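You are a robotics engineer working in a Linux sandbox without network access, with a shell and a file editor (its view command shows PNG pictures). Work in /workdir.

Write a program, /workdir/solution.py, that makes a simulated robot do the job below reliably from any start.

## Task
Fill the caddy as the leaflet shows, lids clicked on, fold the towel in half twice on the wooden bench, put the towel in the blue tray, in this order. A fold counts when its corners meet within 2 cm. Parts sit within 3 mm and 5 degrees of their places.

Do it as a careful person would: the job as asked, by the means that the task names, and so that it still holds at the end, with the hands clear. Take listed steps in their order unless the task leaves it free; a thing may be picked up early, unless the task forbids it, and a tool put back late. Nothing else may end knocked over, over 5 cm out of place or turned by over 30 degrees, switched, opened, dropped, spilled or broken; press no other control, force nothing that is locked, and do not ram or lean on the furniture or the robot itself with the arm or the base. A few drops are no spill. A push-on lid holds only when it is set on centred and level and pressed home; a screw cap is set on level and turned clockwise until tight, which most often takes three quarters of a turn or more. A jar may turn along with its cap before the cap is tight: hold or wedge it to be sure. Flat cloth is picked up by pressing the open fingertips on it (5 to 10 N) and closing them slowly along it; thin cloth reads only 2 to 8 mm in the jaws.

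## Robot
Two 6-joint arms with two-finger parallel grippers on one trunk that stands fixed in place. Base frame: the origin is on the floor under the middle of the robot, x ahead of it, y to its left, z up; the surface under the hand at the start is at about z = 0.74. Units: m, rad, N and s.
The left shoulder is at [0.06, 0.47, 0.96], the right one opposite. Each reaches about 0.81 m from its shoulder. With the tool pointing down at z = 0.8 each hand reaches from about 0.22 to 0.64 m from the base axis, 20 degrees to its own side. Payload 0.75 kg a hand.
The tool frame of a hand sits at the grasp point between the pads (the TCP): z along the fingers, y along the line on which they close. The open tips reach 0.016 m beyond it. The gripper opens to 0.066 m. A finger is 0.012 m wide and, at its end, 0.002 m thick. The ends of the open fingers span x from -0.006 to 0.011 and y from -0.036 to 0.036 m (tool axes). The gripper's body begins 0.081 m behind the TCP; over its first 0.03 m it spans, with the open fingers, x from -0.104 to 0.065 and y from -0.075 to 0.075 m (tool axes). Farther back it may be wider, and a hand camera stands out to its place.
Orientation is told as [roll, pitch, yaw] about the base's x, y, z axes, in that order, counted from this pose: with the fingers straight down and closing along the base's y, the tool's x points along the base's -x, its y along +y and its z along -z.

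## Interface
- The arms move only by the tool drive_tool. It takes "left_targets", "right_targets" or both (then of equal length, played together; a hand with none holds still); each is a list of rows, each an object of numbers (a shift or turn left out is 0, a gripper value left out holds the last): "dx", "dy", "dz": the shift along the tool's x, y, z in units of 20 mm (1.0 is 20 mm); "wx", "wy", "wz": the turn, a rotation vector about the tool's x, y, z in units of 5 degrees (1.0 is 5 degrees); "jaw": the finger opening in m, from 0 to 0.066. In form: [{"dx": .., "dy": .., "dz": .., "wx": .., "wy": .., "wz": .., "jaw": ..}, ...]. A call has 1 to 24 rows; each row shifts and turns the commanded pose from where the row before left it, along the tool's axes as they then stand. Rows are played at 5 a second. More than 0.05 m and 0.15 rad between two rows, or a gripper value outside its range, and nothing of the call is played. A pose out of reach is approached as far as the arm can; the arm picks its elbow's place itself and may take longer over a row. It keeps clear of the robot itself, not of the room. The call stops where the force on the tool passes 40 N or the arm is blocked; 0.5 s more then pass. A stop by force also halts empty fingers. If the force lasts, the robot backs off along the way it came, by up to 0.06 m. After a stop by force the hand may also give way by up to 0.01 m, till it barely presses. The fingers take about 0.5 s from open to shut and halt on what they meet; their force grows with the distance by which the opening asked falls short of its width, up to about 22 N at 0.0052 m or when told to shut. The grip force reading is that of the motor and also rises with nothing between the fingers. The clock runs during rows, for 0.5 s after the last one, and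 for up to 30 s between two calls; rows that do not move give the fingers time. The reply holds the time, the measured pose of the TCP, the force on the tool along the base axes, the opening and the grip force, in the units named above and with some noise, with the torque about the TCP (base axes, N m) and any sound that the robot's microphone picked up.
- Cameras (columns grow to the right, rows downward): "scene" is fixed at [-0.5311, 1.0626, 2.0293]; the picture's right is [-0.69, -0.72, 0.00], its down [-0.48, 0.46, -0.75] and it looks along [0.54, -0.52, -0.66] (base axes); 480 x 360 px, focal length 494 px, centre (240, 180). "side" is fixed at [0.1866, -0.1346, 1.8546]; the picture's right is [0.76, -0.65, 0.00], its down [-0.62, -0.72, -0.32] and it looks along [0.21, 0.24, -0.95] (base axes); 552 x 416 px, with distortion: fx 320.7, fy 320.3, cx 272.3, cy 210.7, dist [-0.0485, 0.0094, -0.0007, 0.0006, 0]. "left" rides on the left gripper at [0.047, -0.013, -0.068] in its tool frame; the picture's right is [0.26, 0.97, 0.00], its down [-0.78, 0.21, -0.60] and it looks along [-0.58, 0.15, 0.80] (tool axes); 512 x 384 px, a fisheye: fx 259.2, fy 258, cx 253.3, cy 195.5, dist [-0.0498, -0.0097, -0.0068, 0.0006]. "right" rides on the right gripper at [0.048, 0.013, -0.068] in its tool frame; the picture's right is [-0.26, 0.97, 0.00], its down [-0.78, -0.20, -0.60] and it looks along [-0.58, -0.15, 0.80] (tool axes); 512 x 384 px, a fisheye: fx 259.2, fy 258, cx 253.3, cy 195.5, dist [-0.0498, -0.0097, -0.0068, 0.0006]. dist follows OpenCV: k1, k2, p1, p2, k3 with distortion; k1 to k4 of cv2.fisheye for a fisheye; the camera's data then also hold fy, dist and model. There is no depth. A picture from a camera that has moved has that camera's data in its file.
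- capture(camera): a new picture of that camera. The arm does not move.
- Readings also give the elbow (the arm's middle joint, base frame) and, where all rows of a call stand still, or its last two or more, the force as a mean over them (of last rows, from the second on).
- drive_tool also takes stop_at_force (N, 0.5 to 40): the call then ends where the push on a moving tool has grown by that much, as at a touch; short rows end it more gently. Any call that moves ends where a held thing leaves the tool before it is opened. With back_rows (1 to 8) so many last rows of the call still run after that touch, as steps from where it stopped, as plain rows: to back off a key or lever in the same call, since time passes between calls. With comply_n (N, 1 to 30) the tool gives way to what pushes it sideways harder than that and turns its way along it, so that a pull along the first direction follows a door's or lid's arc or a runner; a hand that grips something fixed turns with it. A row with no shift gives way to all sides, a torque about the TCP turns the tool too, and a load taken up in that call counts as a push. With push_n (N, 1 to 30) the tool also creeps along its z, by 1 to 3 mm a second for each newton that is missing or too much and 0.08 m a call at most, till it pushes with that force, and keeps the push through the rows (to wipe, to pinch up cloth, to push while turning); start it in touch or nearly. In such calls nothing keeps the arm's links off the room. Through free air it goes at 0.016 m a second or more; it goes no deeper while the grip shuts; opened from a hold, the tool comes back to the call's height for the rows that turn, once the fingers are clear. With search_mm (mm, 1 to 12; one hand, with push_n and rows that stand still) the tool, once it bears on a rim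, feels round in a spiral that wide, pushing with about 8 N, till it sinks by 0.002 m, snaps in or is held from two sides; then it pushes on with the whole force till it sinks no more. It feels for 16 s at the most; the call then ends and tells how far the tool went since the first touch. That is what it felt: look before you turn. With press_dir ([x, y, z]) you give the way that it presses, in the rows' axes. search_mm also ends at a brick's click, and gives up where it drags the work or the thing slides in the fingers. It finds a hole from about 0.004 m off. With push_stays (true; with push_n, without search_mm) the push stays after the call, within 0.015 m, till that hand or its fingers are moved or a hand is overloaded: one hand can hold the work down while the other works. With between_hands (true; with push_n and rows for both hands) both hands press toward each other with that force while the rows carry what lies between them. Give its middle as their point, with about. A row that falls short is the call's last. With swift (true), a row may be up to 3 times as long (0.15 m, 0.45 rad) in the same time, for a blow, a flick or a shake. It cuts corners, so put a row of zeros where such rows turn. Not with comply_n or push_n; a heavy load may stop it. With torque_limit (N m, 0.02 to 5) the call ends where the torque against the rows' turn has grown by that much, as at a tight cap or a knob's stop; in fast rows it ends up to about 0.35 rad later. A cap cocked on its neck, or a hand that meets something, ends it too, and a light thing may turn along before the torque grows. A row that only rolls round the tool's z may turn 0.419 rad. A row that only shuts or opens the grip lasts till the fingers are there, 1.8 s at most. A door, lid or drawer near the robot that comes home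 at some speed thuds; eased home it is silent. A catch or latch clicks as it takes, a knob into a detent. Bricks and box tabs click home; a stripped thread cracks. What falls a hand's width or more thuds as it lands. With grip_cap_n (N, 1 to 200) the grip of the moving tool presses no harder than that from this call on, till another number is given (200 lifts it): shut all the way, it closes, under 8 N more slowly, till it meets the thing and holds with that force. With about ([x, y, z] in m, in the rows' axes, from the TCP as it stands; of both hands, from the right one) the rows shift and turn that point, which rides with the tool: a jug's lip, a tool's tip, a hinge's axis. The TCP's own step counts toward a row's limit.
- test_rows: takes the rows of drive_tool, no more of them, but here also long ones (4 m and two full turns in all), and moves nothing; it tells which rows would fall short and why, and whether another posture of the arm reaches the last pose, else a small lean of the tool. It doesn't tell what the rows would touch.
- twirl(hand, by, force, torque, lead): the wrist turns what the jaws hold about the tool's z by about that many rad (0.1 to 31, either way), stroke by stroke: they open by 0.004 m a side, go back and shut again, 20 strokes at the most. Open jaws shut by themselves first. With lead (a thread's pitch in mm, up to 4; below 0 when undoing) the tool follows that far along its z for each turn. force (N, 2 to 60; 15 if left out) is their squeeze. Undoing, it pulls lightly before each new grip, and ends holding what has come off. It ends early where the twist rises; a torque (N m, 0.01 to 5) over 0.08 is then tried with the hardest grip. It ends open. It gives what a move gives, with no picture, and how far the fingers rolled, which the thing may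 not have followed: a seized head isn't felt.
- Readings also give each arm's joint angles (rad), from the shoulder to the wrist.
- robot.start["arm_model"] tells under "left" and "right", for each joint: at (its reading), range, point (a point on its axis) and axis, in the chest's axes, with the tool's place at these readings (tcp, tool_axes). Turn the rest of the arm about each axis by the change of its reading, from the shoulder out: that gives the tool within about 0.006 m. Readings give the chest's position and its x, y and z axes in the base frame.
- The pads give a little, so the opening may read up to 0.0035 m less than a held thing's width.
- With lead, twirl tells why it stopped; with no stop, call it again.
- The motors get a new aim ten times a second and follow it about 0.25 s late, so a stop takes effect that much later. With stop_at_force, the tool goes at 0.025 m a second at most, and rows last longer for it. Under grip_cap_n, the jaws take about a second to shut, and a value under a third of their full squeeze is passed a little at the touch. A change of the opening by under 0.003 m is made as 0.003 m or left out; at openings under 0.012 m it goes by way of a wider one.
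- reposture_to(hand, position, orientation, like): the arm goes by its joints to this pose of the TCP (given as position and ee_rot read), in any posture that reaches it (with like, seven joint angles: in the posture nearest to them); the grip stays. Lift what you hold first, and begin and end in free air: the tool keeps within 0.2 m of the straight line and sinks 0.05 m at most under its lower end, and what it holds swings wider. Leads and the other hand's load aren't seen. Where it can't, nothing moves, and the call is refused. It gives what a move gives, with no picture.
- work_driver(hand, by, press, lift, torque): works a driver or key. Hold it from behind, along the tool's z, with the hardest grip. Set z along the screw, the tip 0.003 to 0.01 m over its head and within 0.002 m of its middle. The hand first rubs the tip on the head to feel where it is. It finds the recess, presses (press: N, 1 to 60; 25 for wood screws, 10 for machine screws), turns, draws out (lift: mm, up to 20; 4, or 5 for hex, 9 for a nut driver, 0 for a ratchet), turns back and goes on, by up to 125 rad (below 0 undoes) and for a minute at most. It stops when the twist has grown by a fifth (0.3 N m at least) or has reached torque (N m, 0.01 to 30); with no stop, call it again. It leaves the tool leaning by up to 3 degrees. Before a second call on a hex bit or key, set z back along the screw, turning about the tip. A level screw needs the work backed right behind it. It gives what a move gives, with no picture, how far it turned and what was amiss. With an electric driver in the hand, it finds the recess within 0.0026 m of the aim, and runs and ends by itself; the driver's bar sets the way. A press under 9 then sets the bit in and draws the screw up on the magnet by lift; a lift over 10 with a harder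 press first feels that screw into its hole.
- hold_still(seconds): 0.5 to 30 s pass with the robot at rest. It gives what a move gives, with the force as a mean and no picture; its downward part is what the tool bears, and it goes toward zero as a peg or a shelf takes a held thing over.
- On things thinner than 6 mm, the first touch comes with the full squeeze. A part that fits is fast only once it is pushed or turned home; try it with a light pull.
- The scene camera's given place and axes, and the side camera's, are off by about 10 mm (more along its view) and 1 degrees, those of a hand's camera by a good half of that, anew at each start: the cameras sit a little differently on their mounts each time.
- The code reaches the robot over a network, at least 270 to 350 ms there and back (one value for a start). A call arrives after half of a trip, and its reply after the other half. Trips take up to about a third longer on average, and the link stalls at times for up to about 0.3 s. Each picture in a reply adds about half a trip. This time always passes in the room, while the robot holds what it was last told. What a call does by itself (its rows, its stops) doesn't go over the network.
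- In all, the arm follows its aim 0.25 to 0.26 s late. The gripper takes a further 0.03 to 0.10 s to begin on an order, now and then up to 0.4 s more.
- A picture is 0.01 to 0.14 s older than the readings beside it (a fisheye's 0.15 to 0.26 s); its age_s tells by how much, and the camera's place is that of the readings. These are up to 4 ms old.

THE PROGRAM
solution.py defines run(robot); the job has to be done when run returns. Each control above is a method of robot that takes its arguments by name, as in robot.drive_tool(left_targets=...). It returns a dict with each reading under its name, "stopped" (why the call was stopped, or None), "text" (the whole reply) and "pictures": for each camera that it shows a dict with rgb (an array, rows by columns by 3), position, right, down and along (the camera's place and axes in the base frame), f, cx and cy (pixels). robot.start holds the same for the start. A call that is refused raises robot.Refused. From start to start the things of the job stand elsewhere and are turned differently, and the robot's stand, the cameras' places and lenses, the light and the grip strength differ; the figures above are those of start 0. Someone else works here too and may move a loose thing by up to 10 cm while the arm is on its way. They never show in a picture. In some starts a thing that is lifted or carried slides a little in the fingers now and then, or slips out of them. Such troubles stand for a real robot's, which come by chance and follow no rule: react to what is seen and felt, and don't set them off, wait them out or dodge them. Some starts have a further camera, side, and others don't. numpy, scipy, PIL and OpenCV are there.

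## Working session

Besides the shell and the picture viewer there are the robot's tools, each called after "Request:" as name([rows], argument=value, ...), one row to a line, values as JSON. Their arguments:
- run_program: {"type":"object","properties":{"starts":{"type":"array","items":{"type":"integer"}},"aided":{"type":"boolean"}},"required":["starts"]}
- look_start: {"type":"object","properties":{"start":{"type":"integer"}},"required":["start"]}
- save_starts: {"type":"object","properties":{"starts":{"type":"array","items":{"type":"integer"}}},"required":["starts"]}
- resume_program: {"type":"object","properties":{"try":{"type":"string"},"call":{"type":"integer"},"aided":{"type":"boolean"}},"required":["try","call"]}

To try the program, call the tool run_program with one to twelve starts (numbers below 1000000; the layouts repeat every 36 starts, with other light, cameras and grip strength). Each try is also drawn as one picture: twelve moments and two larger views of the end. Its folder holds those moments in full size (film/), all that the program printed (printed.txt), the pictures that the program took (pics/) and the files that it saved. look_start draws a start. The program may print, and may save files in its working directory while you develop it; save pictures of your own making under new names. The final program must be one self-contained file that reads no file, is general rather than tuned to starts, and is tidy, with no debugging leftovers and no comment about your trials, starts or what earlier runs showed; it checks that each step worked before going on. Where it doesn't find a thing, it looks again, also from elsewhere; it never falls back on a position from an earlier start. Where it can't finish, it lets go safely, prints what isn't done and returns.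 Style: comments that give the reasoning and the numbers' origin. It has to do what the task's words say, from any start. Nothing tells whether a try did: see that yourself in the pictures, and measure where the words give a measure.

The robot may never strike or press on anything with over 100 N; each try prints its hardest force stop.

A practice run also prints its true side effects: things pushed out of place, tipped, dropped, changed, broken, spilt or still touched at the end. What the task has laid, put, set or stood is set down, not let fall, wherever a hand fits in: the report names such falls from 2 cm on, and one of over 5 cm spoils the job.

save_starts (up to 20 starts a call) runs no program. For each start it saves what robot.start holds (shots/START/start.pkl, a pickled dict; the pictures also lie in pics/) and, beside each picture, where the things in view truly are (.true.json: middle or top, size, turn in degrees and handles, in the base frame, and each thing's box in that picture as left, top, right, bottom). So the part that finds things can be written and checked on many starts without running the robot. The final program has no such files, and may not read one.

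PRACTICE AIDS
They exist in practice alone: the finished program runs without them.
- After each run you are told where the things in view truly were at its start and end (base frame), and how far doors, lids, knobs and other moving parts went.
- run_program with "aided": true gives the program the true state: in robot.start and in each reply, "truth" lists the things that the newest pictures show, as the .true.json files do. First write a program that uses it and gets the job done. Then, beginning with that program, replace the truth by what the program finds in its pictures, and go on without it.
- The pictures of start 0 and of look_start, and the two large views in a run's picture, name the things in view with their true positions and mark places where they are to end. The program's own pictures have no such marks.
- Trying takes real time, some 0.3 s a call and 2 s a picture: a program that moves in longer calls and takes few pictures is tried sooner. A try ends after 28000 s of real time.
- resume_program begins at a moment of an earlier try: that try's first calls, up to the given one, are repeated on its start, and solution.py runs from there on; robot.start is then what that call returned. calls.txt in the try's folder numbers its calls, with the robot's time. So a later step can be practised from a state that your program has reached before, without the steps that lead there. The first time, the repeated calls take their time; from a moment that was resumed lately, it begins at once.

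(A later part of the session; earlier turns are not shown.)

View /workdir/view/all_scene_0.png

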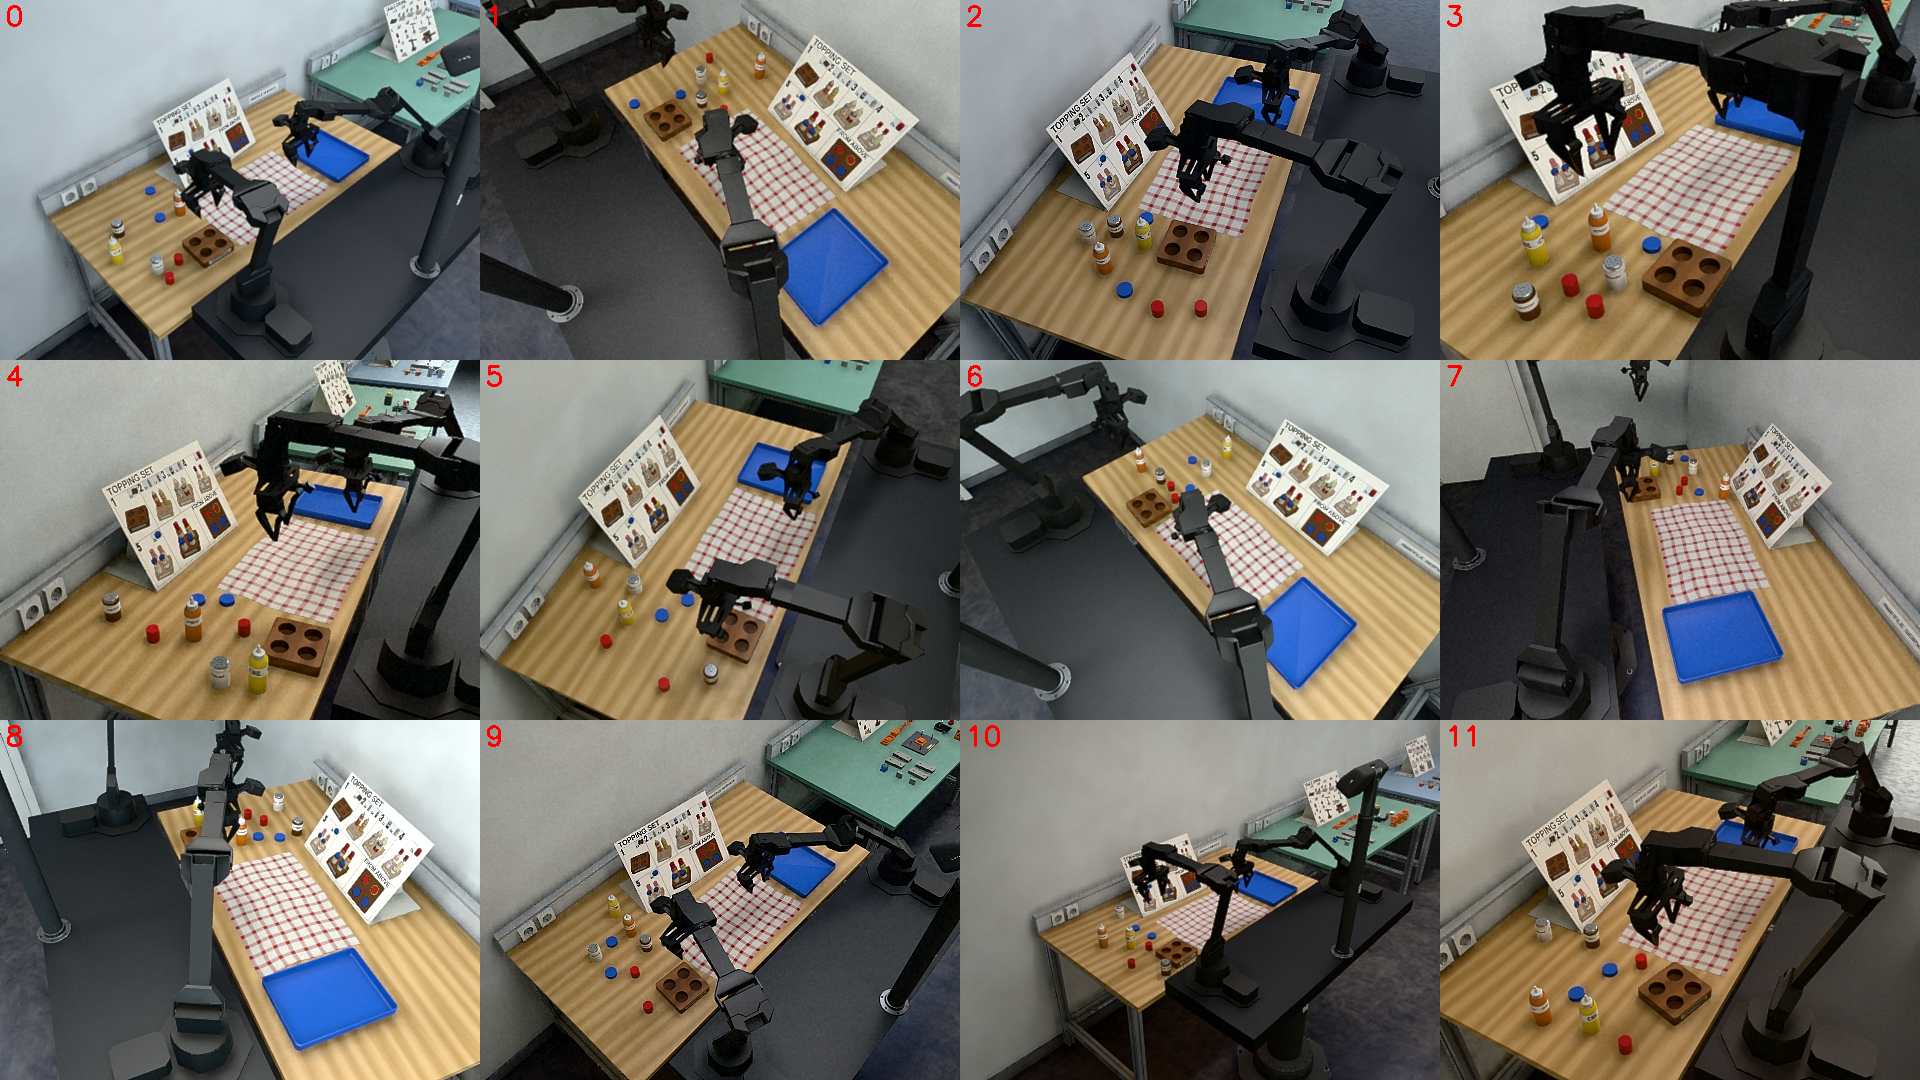

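View /workdir/view/all_side_1.png

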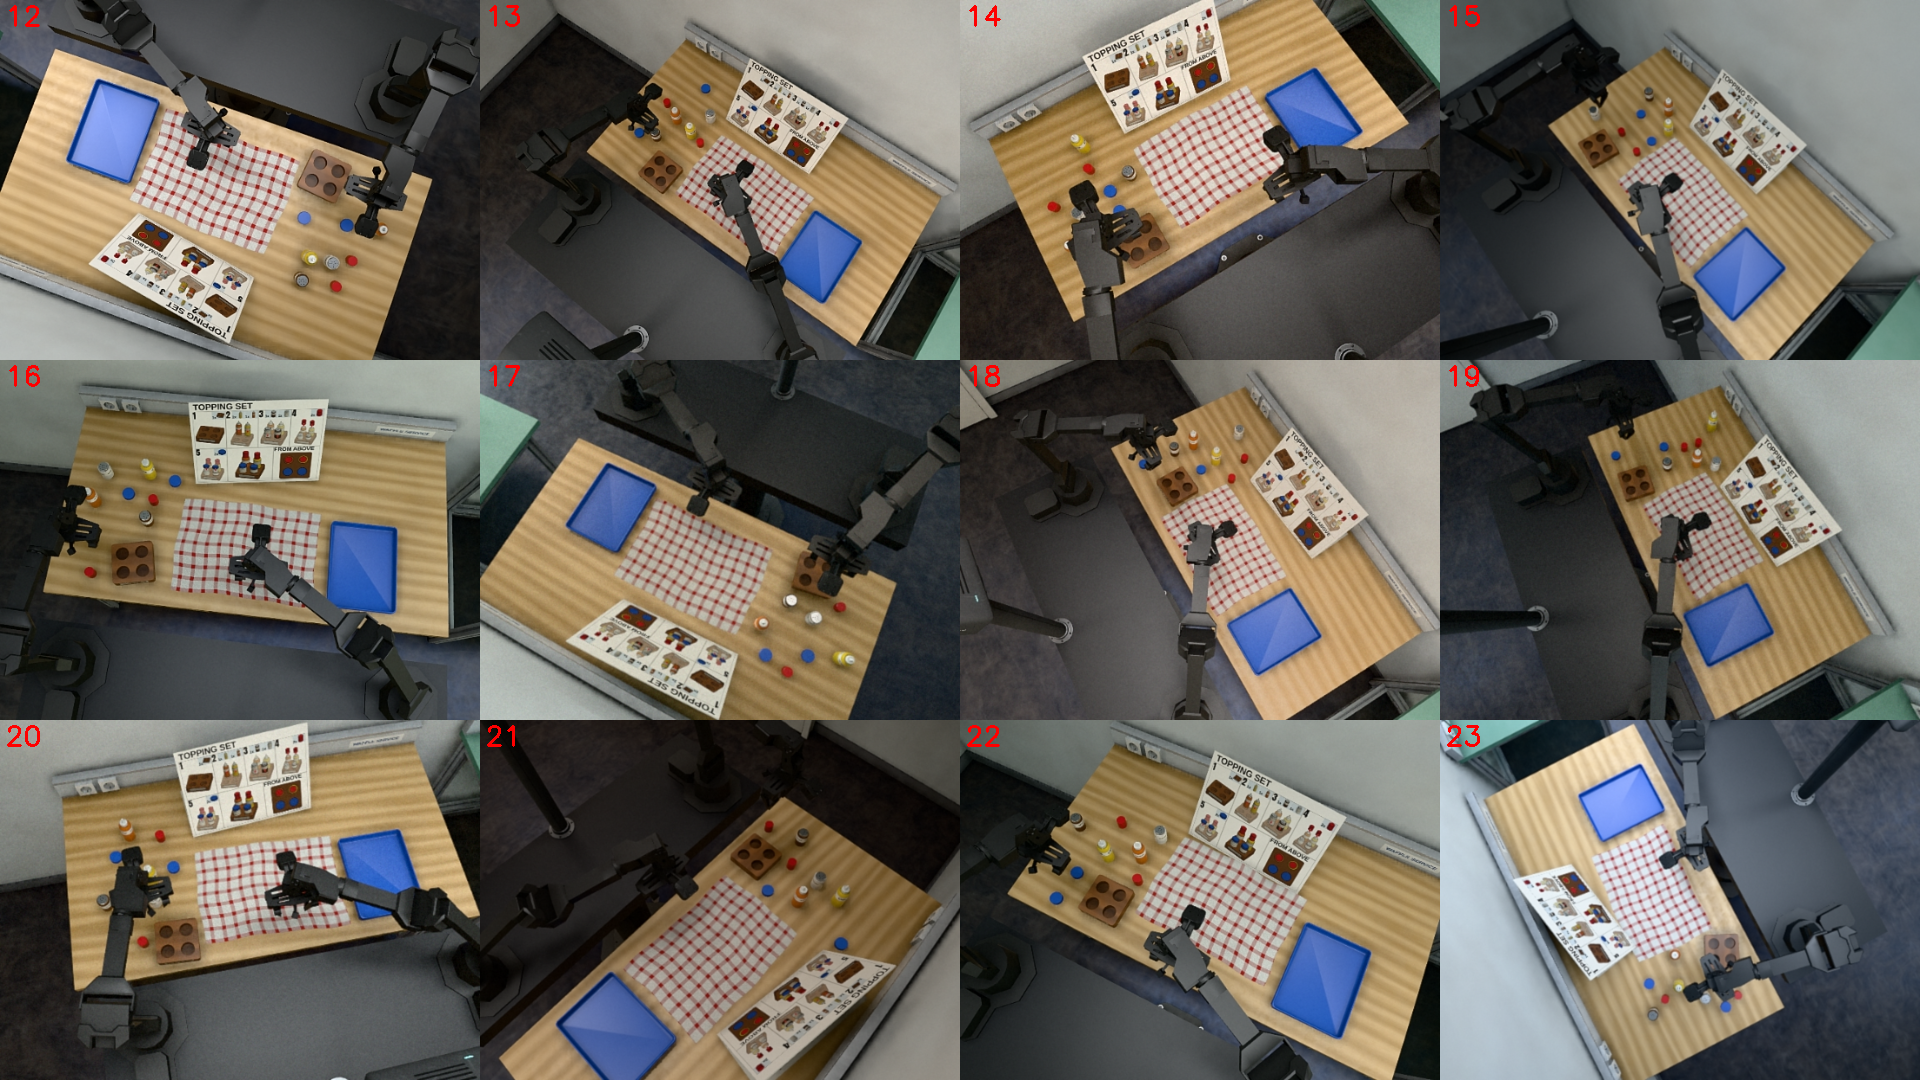

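View /workdir/view/all_scene_2.png

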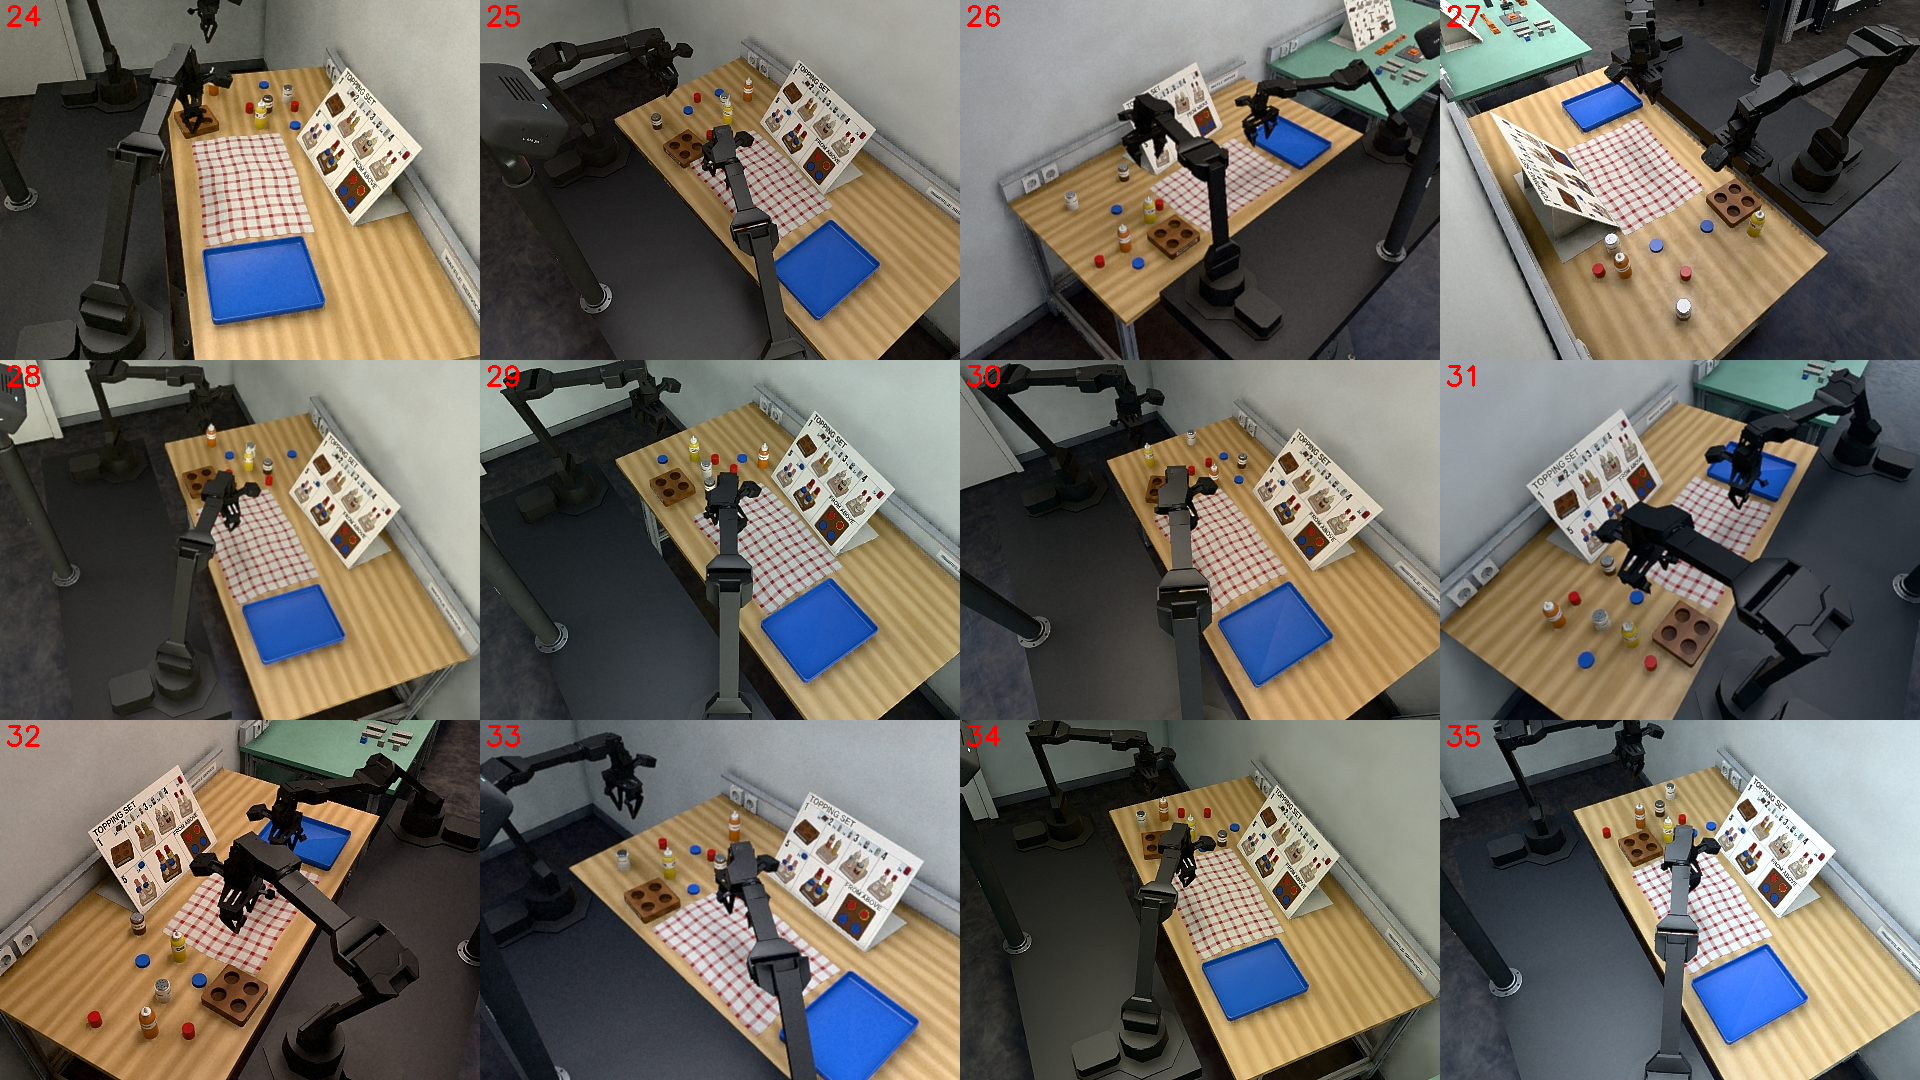

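```bash
cd /workdir; python3 -c "
import cv2,numpy as np,os
for k in range(2):
    ims=[]
    for s in range(k*18,k*18+18):
        im=cv2.imread(f'shots/{s}/pics/000_right.png')[220:384,170:430][::-1,::-1]
        im=cv2.resize(im,None,fx=1.8,fy=1.8,interpolation=cv2.INTER_CUBIC); cv2.putText(im,str(s),(5,25),0,0.9,(0,0,255),2); ims.append(im)
    ims+= [ims[0]*0]*2
    cv2.imwrite(f'view/leaf_{k}.png',np.vstack([np.hstack(ims[i*4:i*4+4]) for i in range(5)]))
"; grep -h -o '"name": "topping set leaflet[^}]*' shots/*/pics/*.true.json | sort -u | head -20
```

```text
"name": "topping set leaflet", "centre": [0.709, -0.003, 0.873], "size": [0.42, 0.193, 0.265], "yaw": -90.0, "tilt": 0, "foot_top_z": [0.74, 1.005], "box": [-12, 154, 76, 320]
"name": "topping set leaflet", "centre": [0.709, -0.003, 0.873], "size": [0.42, 0.193, 0.265], "yaw": -90.0, "tilt": 0, "foot_top_z": [0.74, 1.005], "box": [183, 15, 331, 145]
"name": "topping set leaflet", "centre": [0.709, -0.003, 0.873], "size": [0.42, 0.193, 0.265], "yaw": -90.0, "tilt": 0, "foot_top_z": [0.74, 1.005], "box": [192, 207, 471, 396]
"name": "topping set leaflet", "centre": [0.709, -0.003, 0.873], "size": [0.42, 0.193, 0.265], "yaw": -90.0, "tilt": 0, "foot_top_z": [0.74, 1.005], "box": [50, 112, 180, 264]
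"name": "topping set leaflet", "centre": [0.728, 0.064, 0.873], "size": [0.42, 0.193, 0.265], "yaw": -96.0, "tilt": 0, "foot_top_z": [0.74, 1.005], "box": [125, 2, 300, 124]
"name": "topping set leaflet", "centre": [0.728, 0.064, 0.873], "size": [0.42, 0.193, 0.265], "yaw": -96.0, "tilt": 0, "foot_top_z": [0.74, 1.005], "box": [232, 226, 459, 401]
"name": "topping set leaflet", "centre": [0.728, 0.064, 0.873], "size": [0.42, 0.193, 0.265], "yaw": -96.0, "tilt": 0, "foot_top_z": [0.74, 1.005], "box": [49, 51, 225, 207]
"name": "topping set leaflet", "centre": [0.728, 0.064, 0.873], "size": [0.42, 0.193, 0.265], "yaw": -96.0, "tilt": 0, "foot_top_z": [0.74, 1.005], "box": [9, 136, 177, 370]
"name": "topping set leaflet", "centre": [0.74, 0.025, 0.873], "size": [0.42, 0.193, 0.265], "yaw": -96.0, "tilt": 0, "foot_top_z": [0.74, 1.005], "box": [-13, 212, 158, 376]
"name": "topping set leaflet", "centre": [0.74, 0.025, 0.873], "size": [0.42, 0.193, 0.265], "yaw": -96.0, "tilt": 0, "foot_top_z": [0.74, 1.005], "box": [134, 71, 250, 194]
"name": "topping set leaflet", "centre": [0.74, 0.025, 0.873], "size": [0.42, 0.193, 0.265], "yaw": -96.0, "tilt": 0, "foot_top_z": [0.74, 1.005], "box": [167, -4, 365, 119]
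"name": "topping set leaflet", "centre": [0.74, 0.025, 0.873], "size": [0.42, 0.193, 0.265], "yaw": -96.0, "tilt": 0, "foot_top_z": [0.74, 1.005], "box": [194, 235, 445, 402]
"name": "topping set leaflet", "centre": [0.75, 0.077, 0.873], "size": [0.42, 0.193, 0.265], "yaw": -88.0, "tilt": 0, "foot_top_z": [0.74, 1.005], "box": [178, 309, 391, 425]
"name": "topping set leaflet", "centre": [0.75, 0.077, 0.873], "size": [0.42, 0.193, 0.265], "yaw": -88.0, "tilt": 0, "foot_top_z": [0.74, 1.005], "box": [235, 227, 492, 425]
"name": "topping set leaflet", "centre": [0.75, 0.077, 0.873], "size": [0.42, 0.193, 0.265], "yaw": -88.0, "tilt": 0, "foot_top_z": [0.74, 1.005], "box": [27, 190, 181, 347]
"name": "topping set leaflet", "centre": [0.75, 0.077, 0.873], "size": [0.42, 0.193, 0.265], "yaw": -88.0, "tilt": 0, "foot_top_z": [0.74, 1.005], "box": [274, 55, 396, 199]
"name": "topping set leaflet", "centre": [0.765, 0.039, 0.873], "size": [0.42, 0.193, 0.265], "yaw": -100.0, "tilt": 0, "foot_top_z": [0.74, 1.005], "box": [102, 246, 292, 397]
"name": "topping set leaflet", "centre": [0.765, 0.039, 0.873], "size": [0.42, 0.193, 0.265], "yaw": -100.0, "tilt": 0, "foot_top_z": [0.74, 1.005], "box": [13, 241, 146, 392]
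"name": "topping set leaflet", "centre": [0.765, 0.039, 0.873], "size": [0.42, 0.193, 0.265], "yaw": -100.0, "tilt": 0, "foot_top_z": [0.74, 1.005], "box": [208, 233, 454, 393]
"name": "topping set leaflet", "centre": [0.765, 0.039, 0.873], "size": [0.42, 0.193, 0.265], "yaw": -100.0, "tilt": 0, "foot_top_z": [0.74, 1.005], "box": [23, 61, 169, 220]
```

View /workdir/view/leaf_0.png

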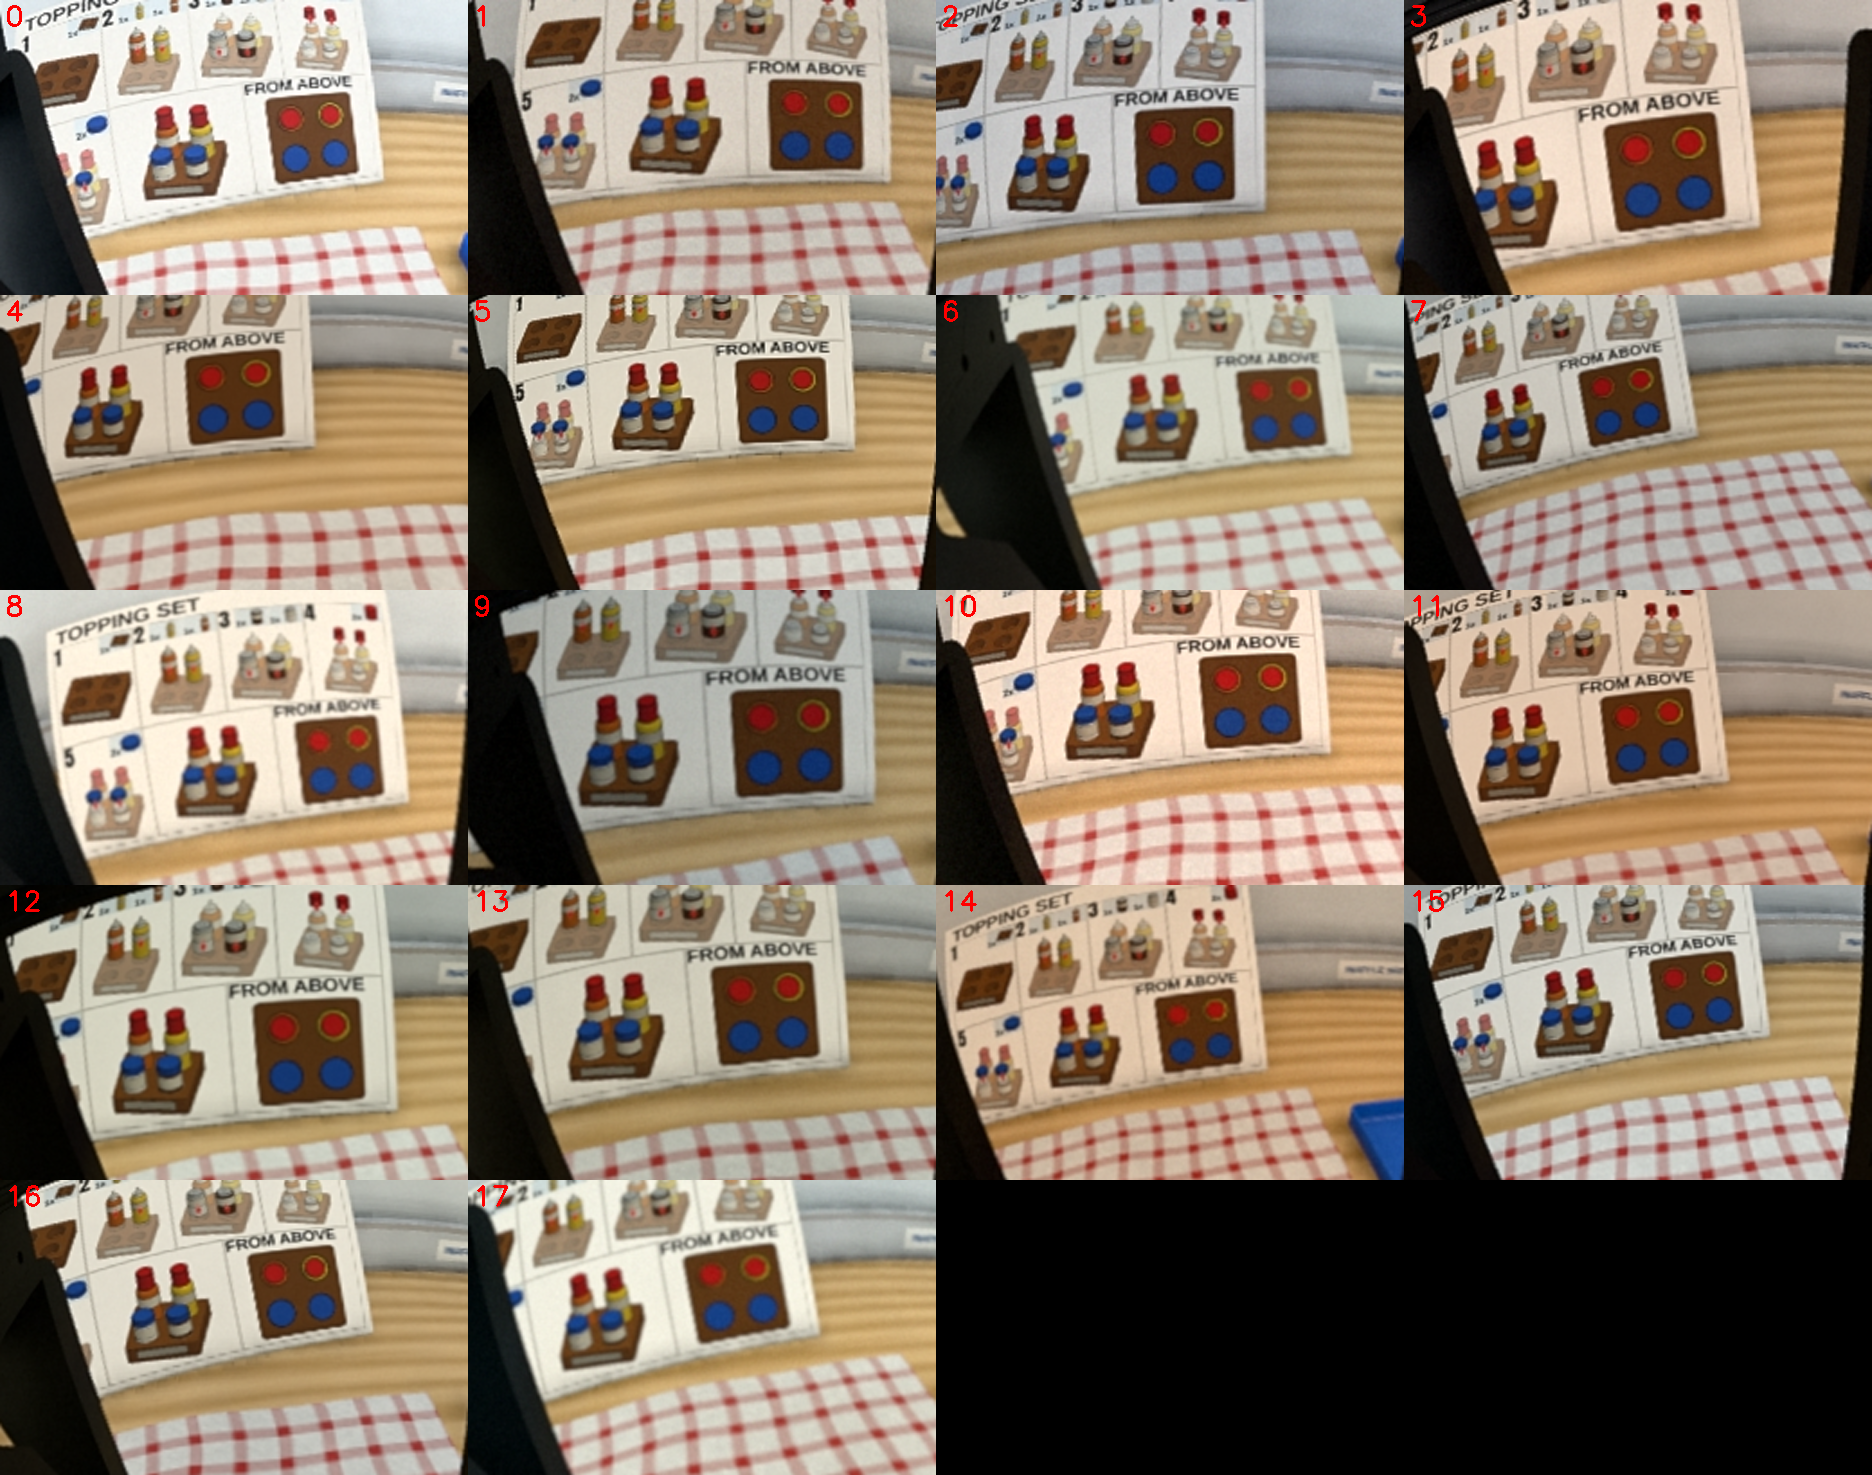

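Request:
look_start(start=34)

```text
t: 0.0
left_position: [0.3708, 0.3671, 1.0313]
left_ee_rot: [0.007, 0.016, -0.004]
left_contact_force: [-0.1, -0.7, 0.1]
left_ft_torque: [0.03, 0.0, -0.03]
left_opening: 0.0659
left_gripper_force: 0.1
left_joint angles: [0.319, -0.089, 0.0, 1.772, -0.002, 1.477, 0.318]
left_elbow: [0.0911, 0.4601, 1.2639]
right_position: [0.3488, -0.0376, 0.9549]
right_ee_rot: [-0.019, 0.014, 0.005]
right_contact_force: [-0.2, -0.1, 0.3]
right_ft_torque: [0.0, 0.02, -0.04]
right_opening: 0.0659
right_gripper_force: 0.2
right_joint angles: [0.981, 0.63, 0.0, 0.983, 0.002, 1.553, 0.974]
right_elbow: [0.185, -0.2832, 1.1671]
chest position: [-0.0002, 0.0, 0.96]
chest axes: [[1.0, -0.0004, 0.0], [0.0004, 1.0, 0.0], [0.0, 0.0, 1.0]]
pictures: runs/003_start34/pics/000_scene.png, runs/003_start34/pics/000_right.png, runs/003_start34/pics/000_left.png, runs/003_start34/pics/000_side.png
```

View /workdir/runs/003_start34/pics/000_left.png

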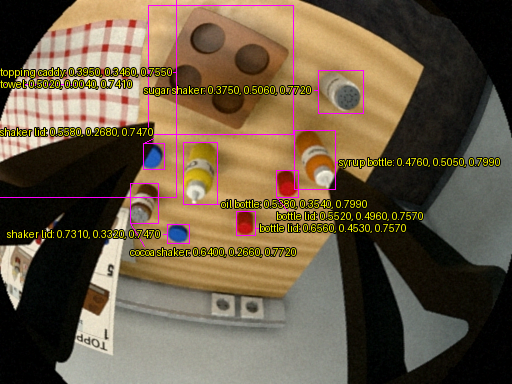

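```bash
cd /workdir; python3 -c "
import cv2,numpy as np,os
for k in range(3):
    ims=[]
    for s in range(k*12,k*12+12):
        im=cv2.imread(f'shots/{s}/pics/000_left.png')
        cv2.putText(im,str(s),(5,25),0,0.9,(0,0,255),2); ims.append(im)
    cv2.imwrite(f'view/all_left_{k}.png',np.vstack([np.hstack(ims[i*4:i*4+4]) for i in range(3)]))
"; cat shots/*/pics/000_left.json | tr '}' '\n' | grep -o '"f".*' | head -12
```

```text
"f": 259.2, "cx": 253.3, "cy": 195.5, "fy": 258.0, "dist": [-0.0498, -0.0097, -0.0068, 0.0006], "model": "fisheye", "age_s": 0.253
"f": 259.2, "cx": 253.3, "cy": 195.5, "fy": 258.0, "dist": [-0.0498, -0.0097, -0.0068, 0.0006], "model": "fisheye", "age_s": 0.224
"f": 259.2, "cx": 253.3, "cy": 195.5, "fy": 258.0, "dist": [-0.0498, -0.0097, -0.0068, 0.0006], "model": "fisheye", "age_s": 0.203
"f": 259.2, "cx": 253.3, "cy": 195.5, "fy": 258.0, "dist": [-0.0498, -0.0097, -0.0068, 0.0006], "model": "fisheye", "age_s": 0.222
"f": 259.2, "cx": 253.3, "cy": 195.5, "fy": 258.0, "dist": [-0.0498, -0.0097, -0.0068, 0.0006], "model": "fisheye", "age_s": 0.231
"f": 259.2, "cx": 253.3, "cy": 195.5, "fy": 258.0, "dist": [-0.0498, -0.0097, -0.0068, 0.0006], "model": "fisheye", "age_s": 0.21
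"f": 259.2, "cx": 253.3, "cy": 195.5, "fy": 258.0, "dist": [-0.0498, -0.0097, -0.0068, 0.0006], "model": "fisheye", "age_s": 0.173
"f": 259.2, "cx": 253.3, "cy": 195.5, "fy": 258.0, "dist": [-0.0498, -0.0097, -0.0068, 0.0006], "model": "fisheye", "age_s": 0.219
"f": 259.2, "cx": 253.3, "cy": 195.5, "fy": 258.0, "dist": [-0.0498, -0.0097, -0.0068, 0.0006], "model": "fisheye", "age_s": 0.213
"f": 259.2, "cx": 253.3, "cy": 195.5, "fy": 258.0, "dist": [-0.0498, -0.0097, -0.0068, 0.0006], "model": "fisheye", "age_s": 0.215
"f": 259.2, "cx": 253.3, "cy": 195.5, "fy": 258.0, "dist": [-0.0498, -0.0097, -0.0068, 0.0006], "model": "fisheye", "age_s": 0.208
"f": 259.2, "cx": 253.3, "cy": 195.5, "fy": 258.0, "dist": [-0.0498, -0.0097, -0.0068, 0.0006], "model": "fisheye", "age_s": 0.221
```

View /workdir/view/all_left_2.png

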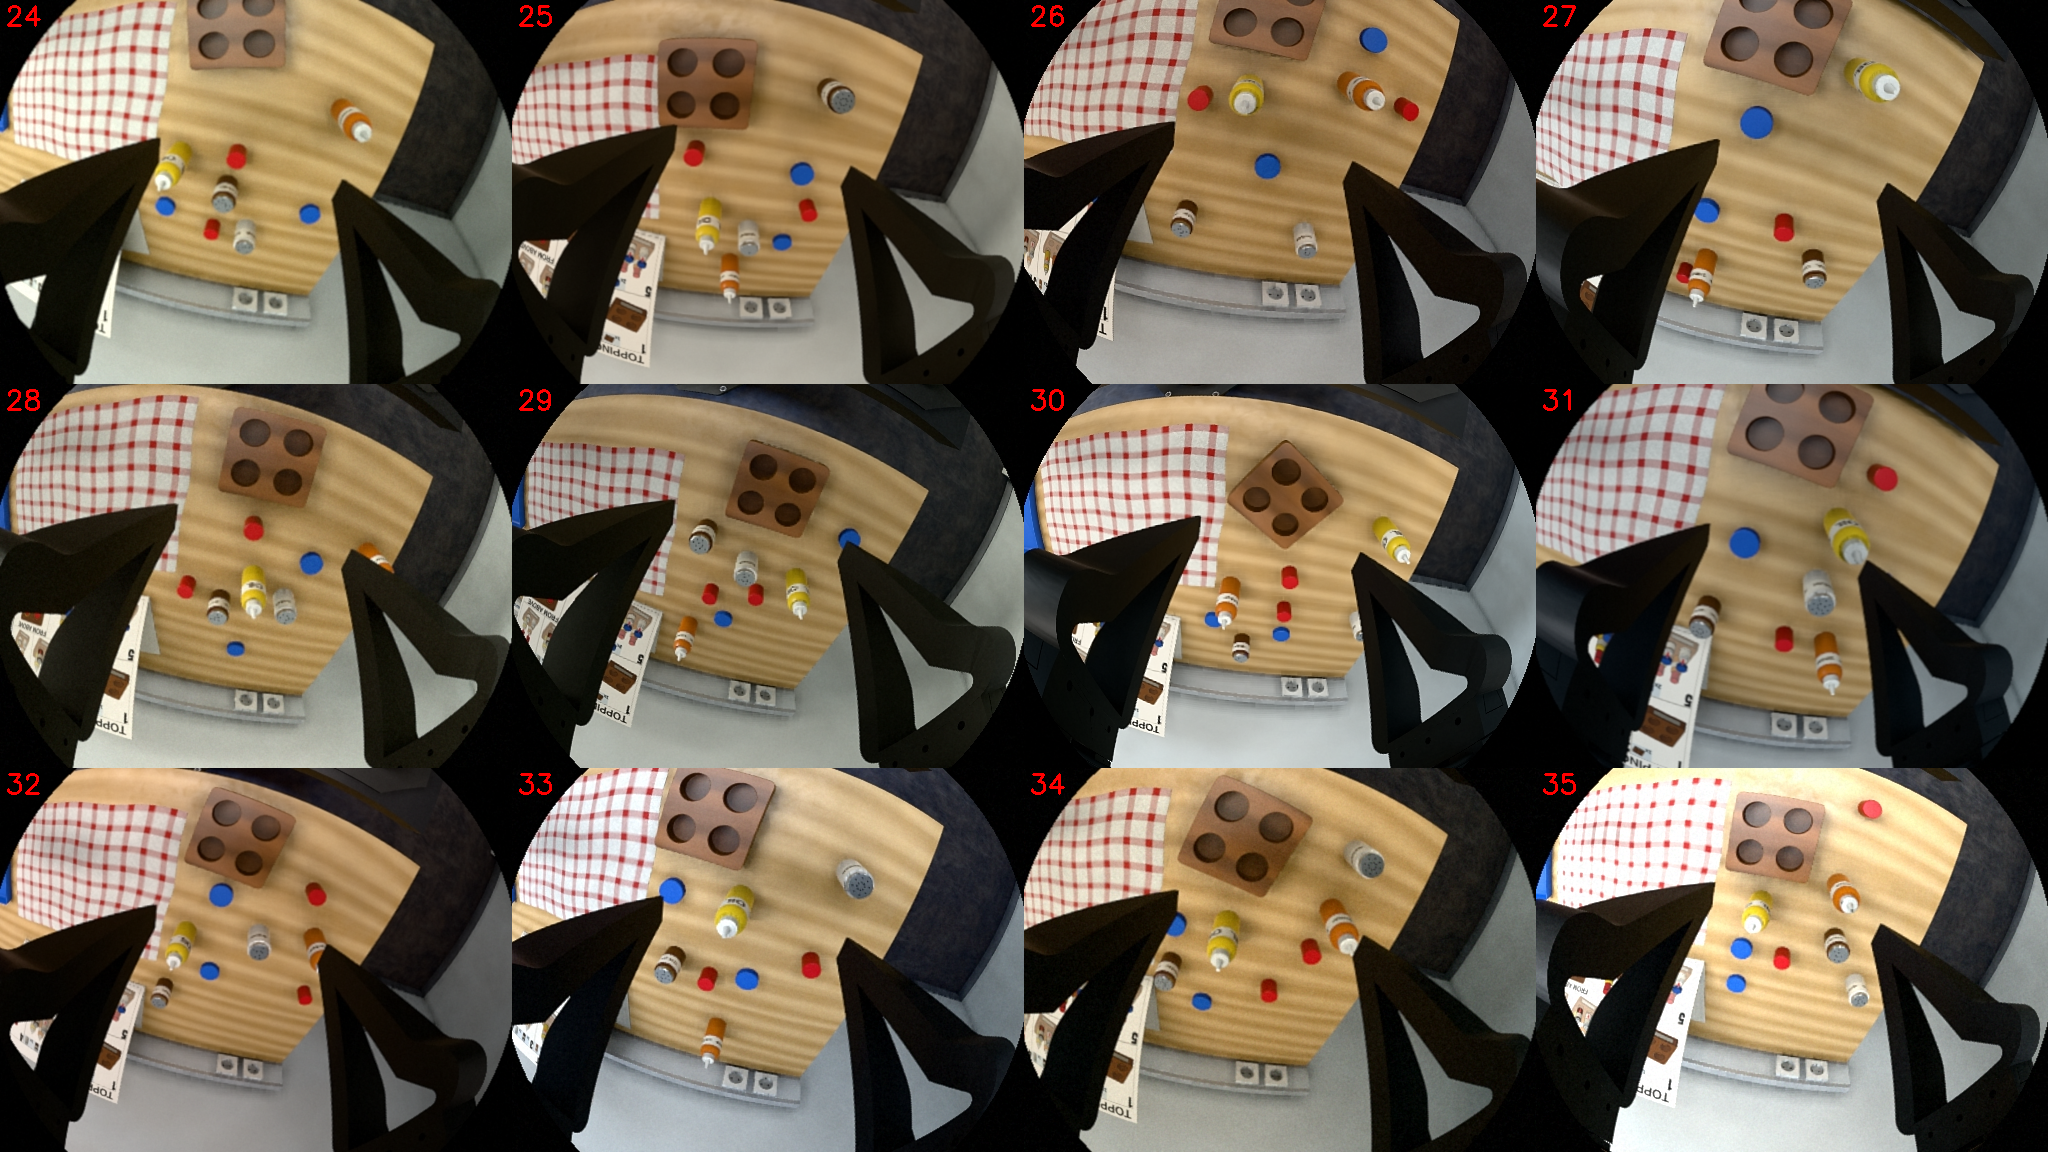

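```bash
cd /workdir; cat > solution.py <<'E'
import numpy as np, os, sys, time, pickle
def run(robot):
    print(os.getcwd(), os.listdir('.'), [a for a in dir(robot) if not a.startswith('_')])
    print(robot.start.get('truth'))
    t=time.time()
    r=robot.drive_tool(left_targets=[{"dz":-1.0}]*2)
    print(time.time()-t, r['text'], list(r), list(r['pictures']))
    for i in range(3):
        t=time.time()
        r=robot.drive_tool(left_targets=[{"dz":0.0}]*2)
        print(time.time()-t, r['t'], r['left_position'], r['left_ee_rot'], r['left_contact_force'],r['left_joint angles'])
    for d in (0.05,0.05,0.05,0.05,-0.05,-0.05,-0.05,-0.05):
        r=robot.drive_tool(left_targets=[{"dx":d}])
        print(time.time()-t, r['t'], r['left_position'], r['left_ee_rot'], r['left_contact_force'],r['left_joint angles'])
    t=time.time()
    r=robot.capture(camera='left')
    print(time.time()-t, r['text'], list(r))
    print(r.get('truth'))
    r=robot.test_rows(left_targets=[{"dx":-22,"dz":10}])
    print(r['text'], list(r))
    r=robot.hold_still(seconds=1)
    print(r['text'], list(r))
E
```

```text
(no output)
```

Request:
run_program(starts=[0], aided=true)

```text
start 0: the program ran to its end; ended at 16 s after 15 calls; force stops 0; side effects: none; picture: runs/004_start0/film.png
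truly, at the start (base frame, m): topping caddy middle [0.378, 0.372, 0.755], turned -93.0 degrees; syrup bottle middle [0.579, 0.334, 0.799], turned -173.0 degrees; oil bottle middle [0.547, 0.628, 0.799], turned -78.0 degrees; sugar shaker middle [0.42, 0.554, 0.772], turned -99.0 degrees; cocoa shaker middle [0.645, 0.557, 0.772], turned 7.0 degrees; bottle lid middle [0.398, 0.484, 0.757], turned -155.0 degrees; bottle lid middle [0.356, 0.554, 0.757], turned 43.0 degrees; shaker lid middle [0.754, 0.345, 0.747], turned -170.0 degrees; shaker lid middle [0.609, 0.406, 0.747], turned -11.0 degrees; towel middle [0.452, 0.054, 0.741], its own corners [[0.286, -0.179, 0.741], [0.604, -0.183, 0.741], [0.611, 0.279, 0.741], [0.294, 0.282, 0.743]], 100% lying open; wooden bench top [0.56, 0.05, 0.74], turned -90.0 degrees; blue tray top [0.415, -0.315, 0.745], turned -90.0 degrees; blue tray middle [0.415, -0.315, 0.755], turned -90.0 degrees
truly, at the end (base frame, m): topping caddy middle [0.378, 0.372, 0.755], turned -93.0 degrees; syrup bottle middle [0.579, 0.334, 0.799], turned -173.0 degrees; oil bottle middle [0.547, 0.628, 0.799], turned -78.0 degrees; sugar shaker middle [0.42, 0.554, 0.772], turned -99.0 degrees; cocoa shaker middle [0.645, 0.557, 0.772], turned 7.0 degrees; bottle lid middle [0.398, 0.484, 0.757], turned -155.0 degrees; bottle lid middle [0.356, 0.554, 0.757], turned 43.0 degrees; shaker lid middle [0.754, 0.345, 0.747], turned -170.0 degrees; shaker lid middle [0.609, 0.406, 0.747], turned -11.0 degrees; towel middle [0.452, 0.054, 0.741], its own corners [[0.286, -0.179, 0.741], [0.604, -0.183, 0.741], [0.611, 0.279, 0.741], [0.294, 0.282, 0.743]], 100% lying open; wooden bench top [0.56, 0.05, 0.74], turned -90.0 degrees; blue tray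 top [0.415, -0.315, 0.745], turned -90.0 degrees; blue tray middle [0.415, -0.315, 0.755], turned -90.0 degrees
0.774]}, {'name': 'bottle lid', 'centre': [0.356, 0.554, 0.757], 'size': [0.031, 0.031, 0.034], 'yaw': 43.0, 'tilt': 0, 'foot_top_z': [0.74, 0.774]}, {'name': 'shaker lid', 'centre': [0.754, 0.345, 0.747], 'size': [0.041, 0.041, 0.014], 'yaw': -170.0, 'tilt': 0, 'foot_top_z': [0.74, 0.754]}, {'name': 'shaker lid', 'centre': [0.609, 0.406, 0.747], 'size': [0.041, 0.041, 0.014], 'yaw': -11.0, 'tilt': 0, 'foot_top_z': [0.74, 0.754]}, {'name': 'towel', 'centre': [0.452, 0.054, 0.741], 'corners': [[0.286, -0.179, 0.741], [0.604, -0.183, 0.741], [0.611, 0.279, 0.741], [0.294, 0.282, 0.743]], 'top_z': 0.743, 'own_corners': [[0.286, -0.179, 0.741], [0.604, -0.183, 0.741], [0.611, 0.279, 0.741], [0.294, 0.282, 0.743]], 'lies_open': 1.0}, {'name': 'wooden bench', 'top': [0.56, 0.05, 0.74], 'size': [1.28, 0.66], 'yaw': -90.0}, {'name': 'blue tray', 'top': [0.415, -0.315, 0.745], 'size': [0.206, 0.276], 'yaw': -90.0}, {'name': 'blue tray', 'centre': [0.415, -0.315, 0.755], 'size': [0.216, 0.286, 0.03], 'yaw': -90.0, 'tilt': 0, 'foot_top_z': [0.74, 0.77]}]
left hand would fall short: row 1 (row 1: joint 2 at its end (1 is at the shoulder); short by 0.127 m and 0.0 rad; no clear posture reaches the last pose from here) ['stopped', 'text', 'left hand would fall short', 'truth', 'pictures']
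t: 16.0
left_position: [0.3217, 0.4091, 1.0295]
left_ee_rot: [0.0, 0.012, -0.003]
left_contact_force: [-3.7, 0.5, -1.5]
left_mean force: [-3.89, 0.51, -1.82]
left_ft_torque: [-0.01, -0.04, 0.02]
left_opening: 0.0661
left_gripper_force: 0.0
left_joint angles: [0.227, -0.283, 0.0, 1.972, 0.002, 1.466, 0.223]
left_elbow: [0.0338, 0.476, 1.265]
right_position: [0.2853, 0.0233, 0.9917]
right_ee_rot: [-0.021, 0.012, 0.006]
right_contact_force: [0.0, -1.0, 0.9]
right_mean force: [-0.21, -0.6, -0.22]
right_ft_torque: [0.04, -0.04, 0.0]
right_opening: 0.0661
right_gripper_force: 0.1
right_joint angles: [1.141, 0.78, 0.0, 0.59, 0.002, 1.796, 1.133]
right_elbow: [0.165, -0.2398, 1.132]
chest position: [0.0002, 0.0001, 0.9598]
chest axes: [[1.0, 0.0, 0.0], [0.0, 1.0, 0.0], [0.0, 0.0, 1.0]] ['stopped', 'text', 't', 'left_position', 'left_ee_rot', 'left_contact_force', 'left_mean force', 'left_ft_torque', 'left_opening', 'left_gripper_force', 'left_joint angles', 'left_elbow', 'right_position', 'right_ee_rot', 'right_contact_force', 'right_mean force', 'right_ft_torque', 'right_opening', 'right_gripper_force', 'right_joint angles', 'right_elbow', 'chest position', 'chest axes', 'truth', 'pictures']
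```

```bash
cd /workdir; ls -R runs | head -80
```

```text
runs:
003_start34
004_start0

runs/003_start34:
pics

runs/003_start34/pics:
000_left.json
000_left.png
000_right.json
000_right.png
000_scene.json
000_scene.png
000_side.json
000_side.png

runs/004_start0:
calls.txt
film
film.png
pics
printed.txt
solution.py

runs/004_start0/film:
00_0s.png
01_0s.png
02_6s.png
03_6s.png
04_6s.png
05_6s.png
06_11s.png
07_11s.png
08_11s.png
09_11s.png
10_16s.png
11_16s.png

runs/004_start0/pics:
000_left.json
000_left.png
000_right.json
000_right.png
000_scene.json
000_scene.png
000_side.json
000_side.png
015_left.json
015_left.png
```

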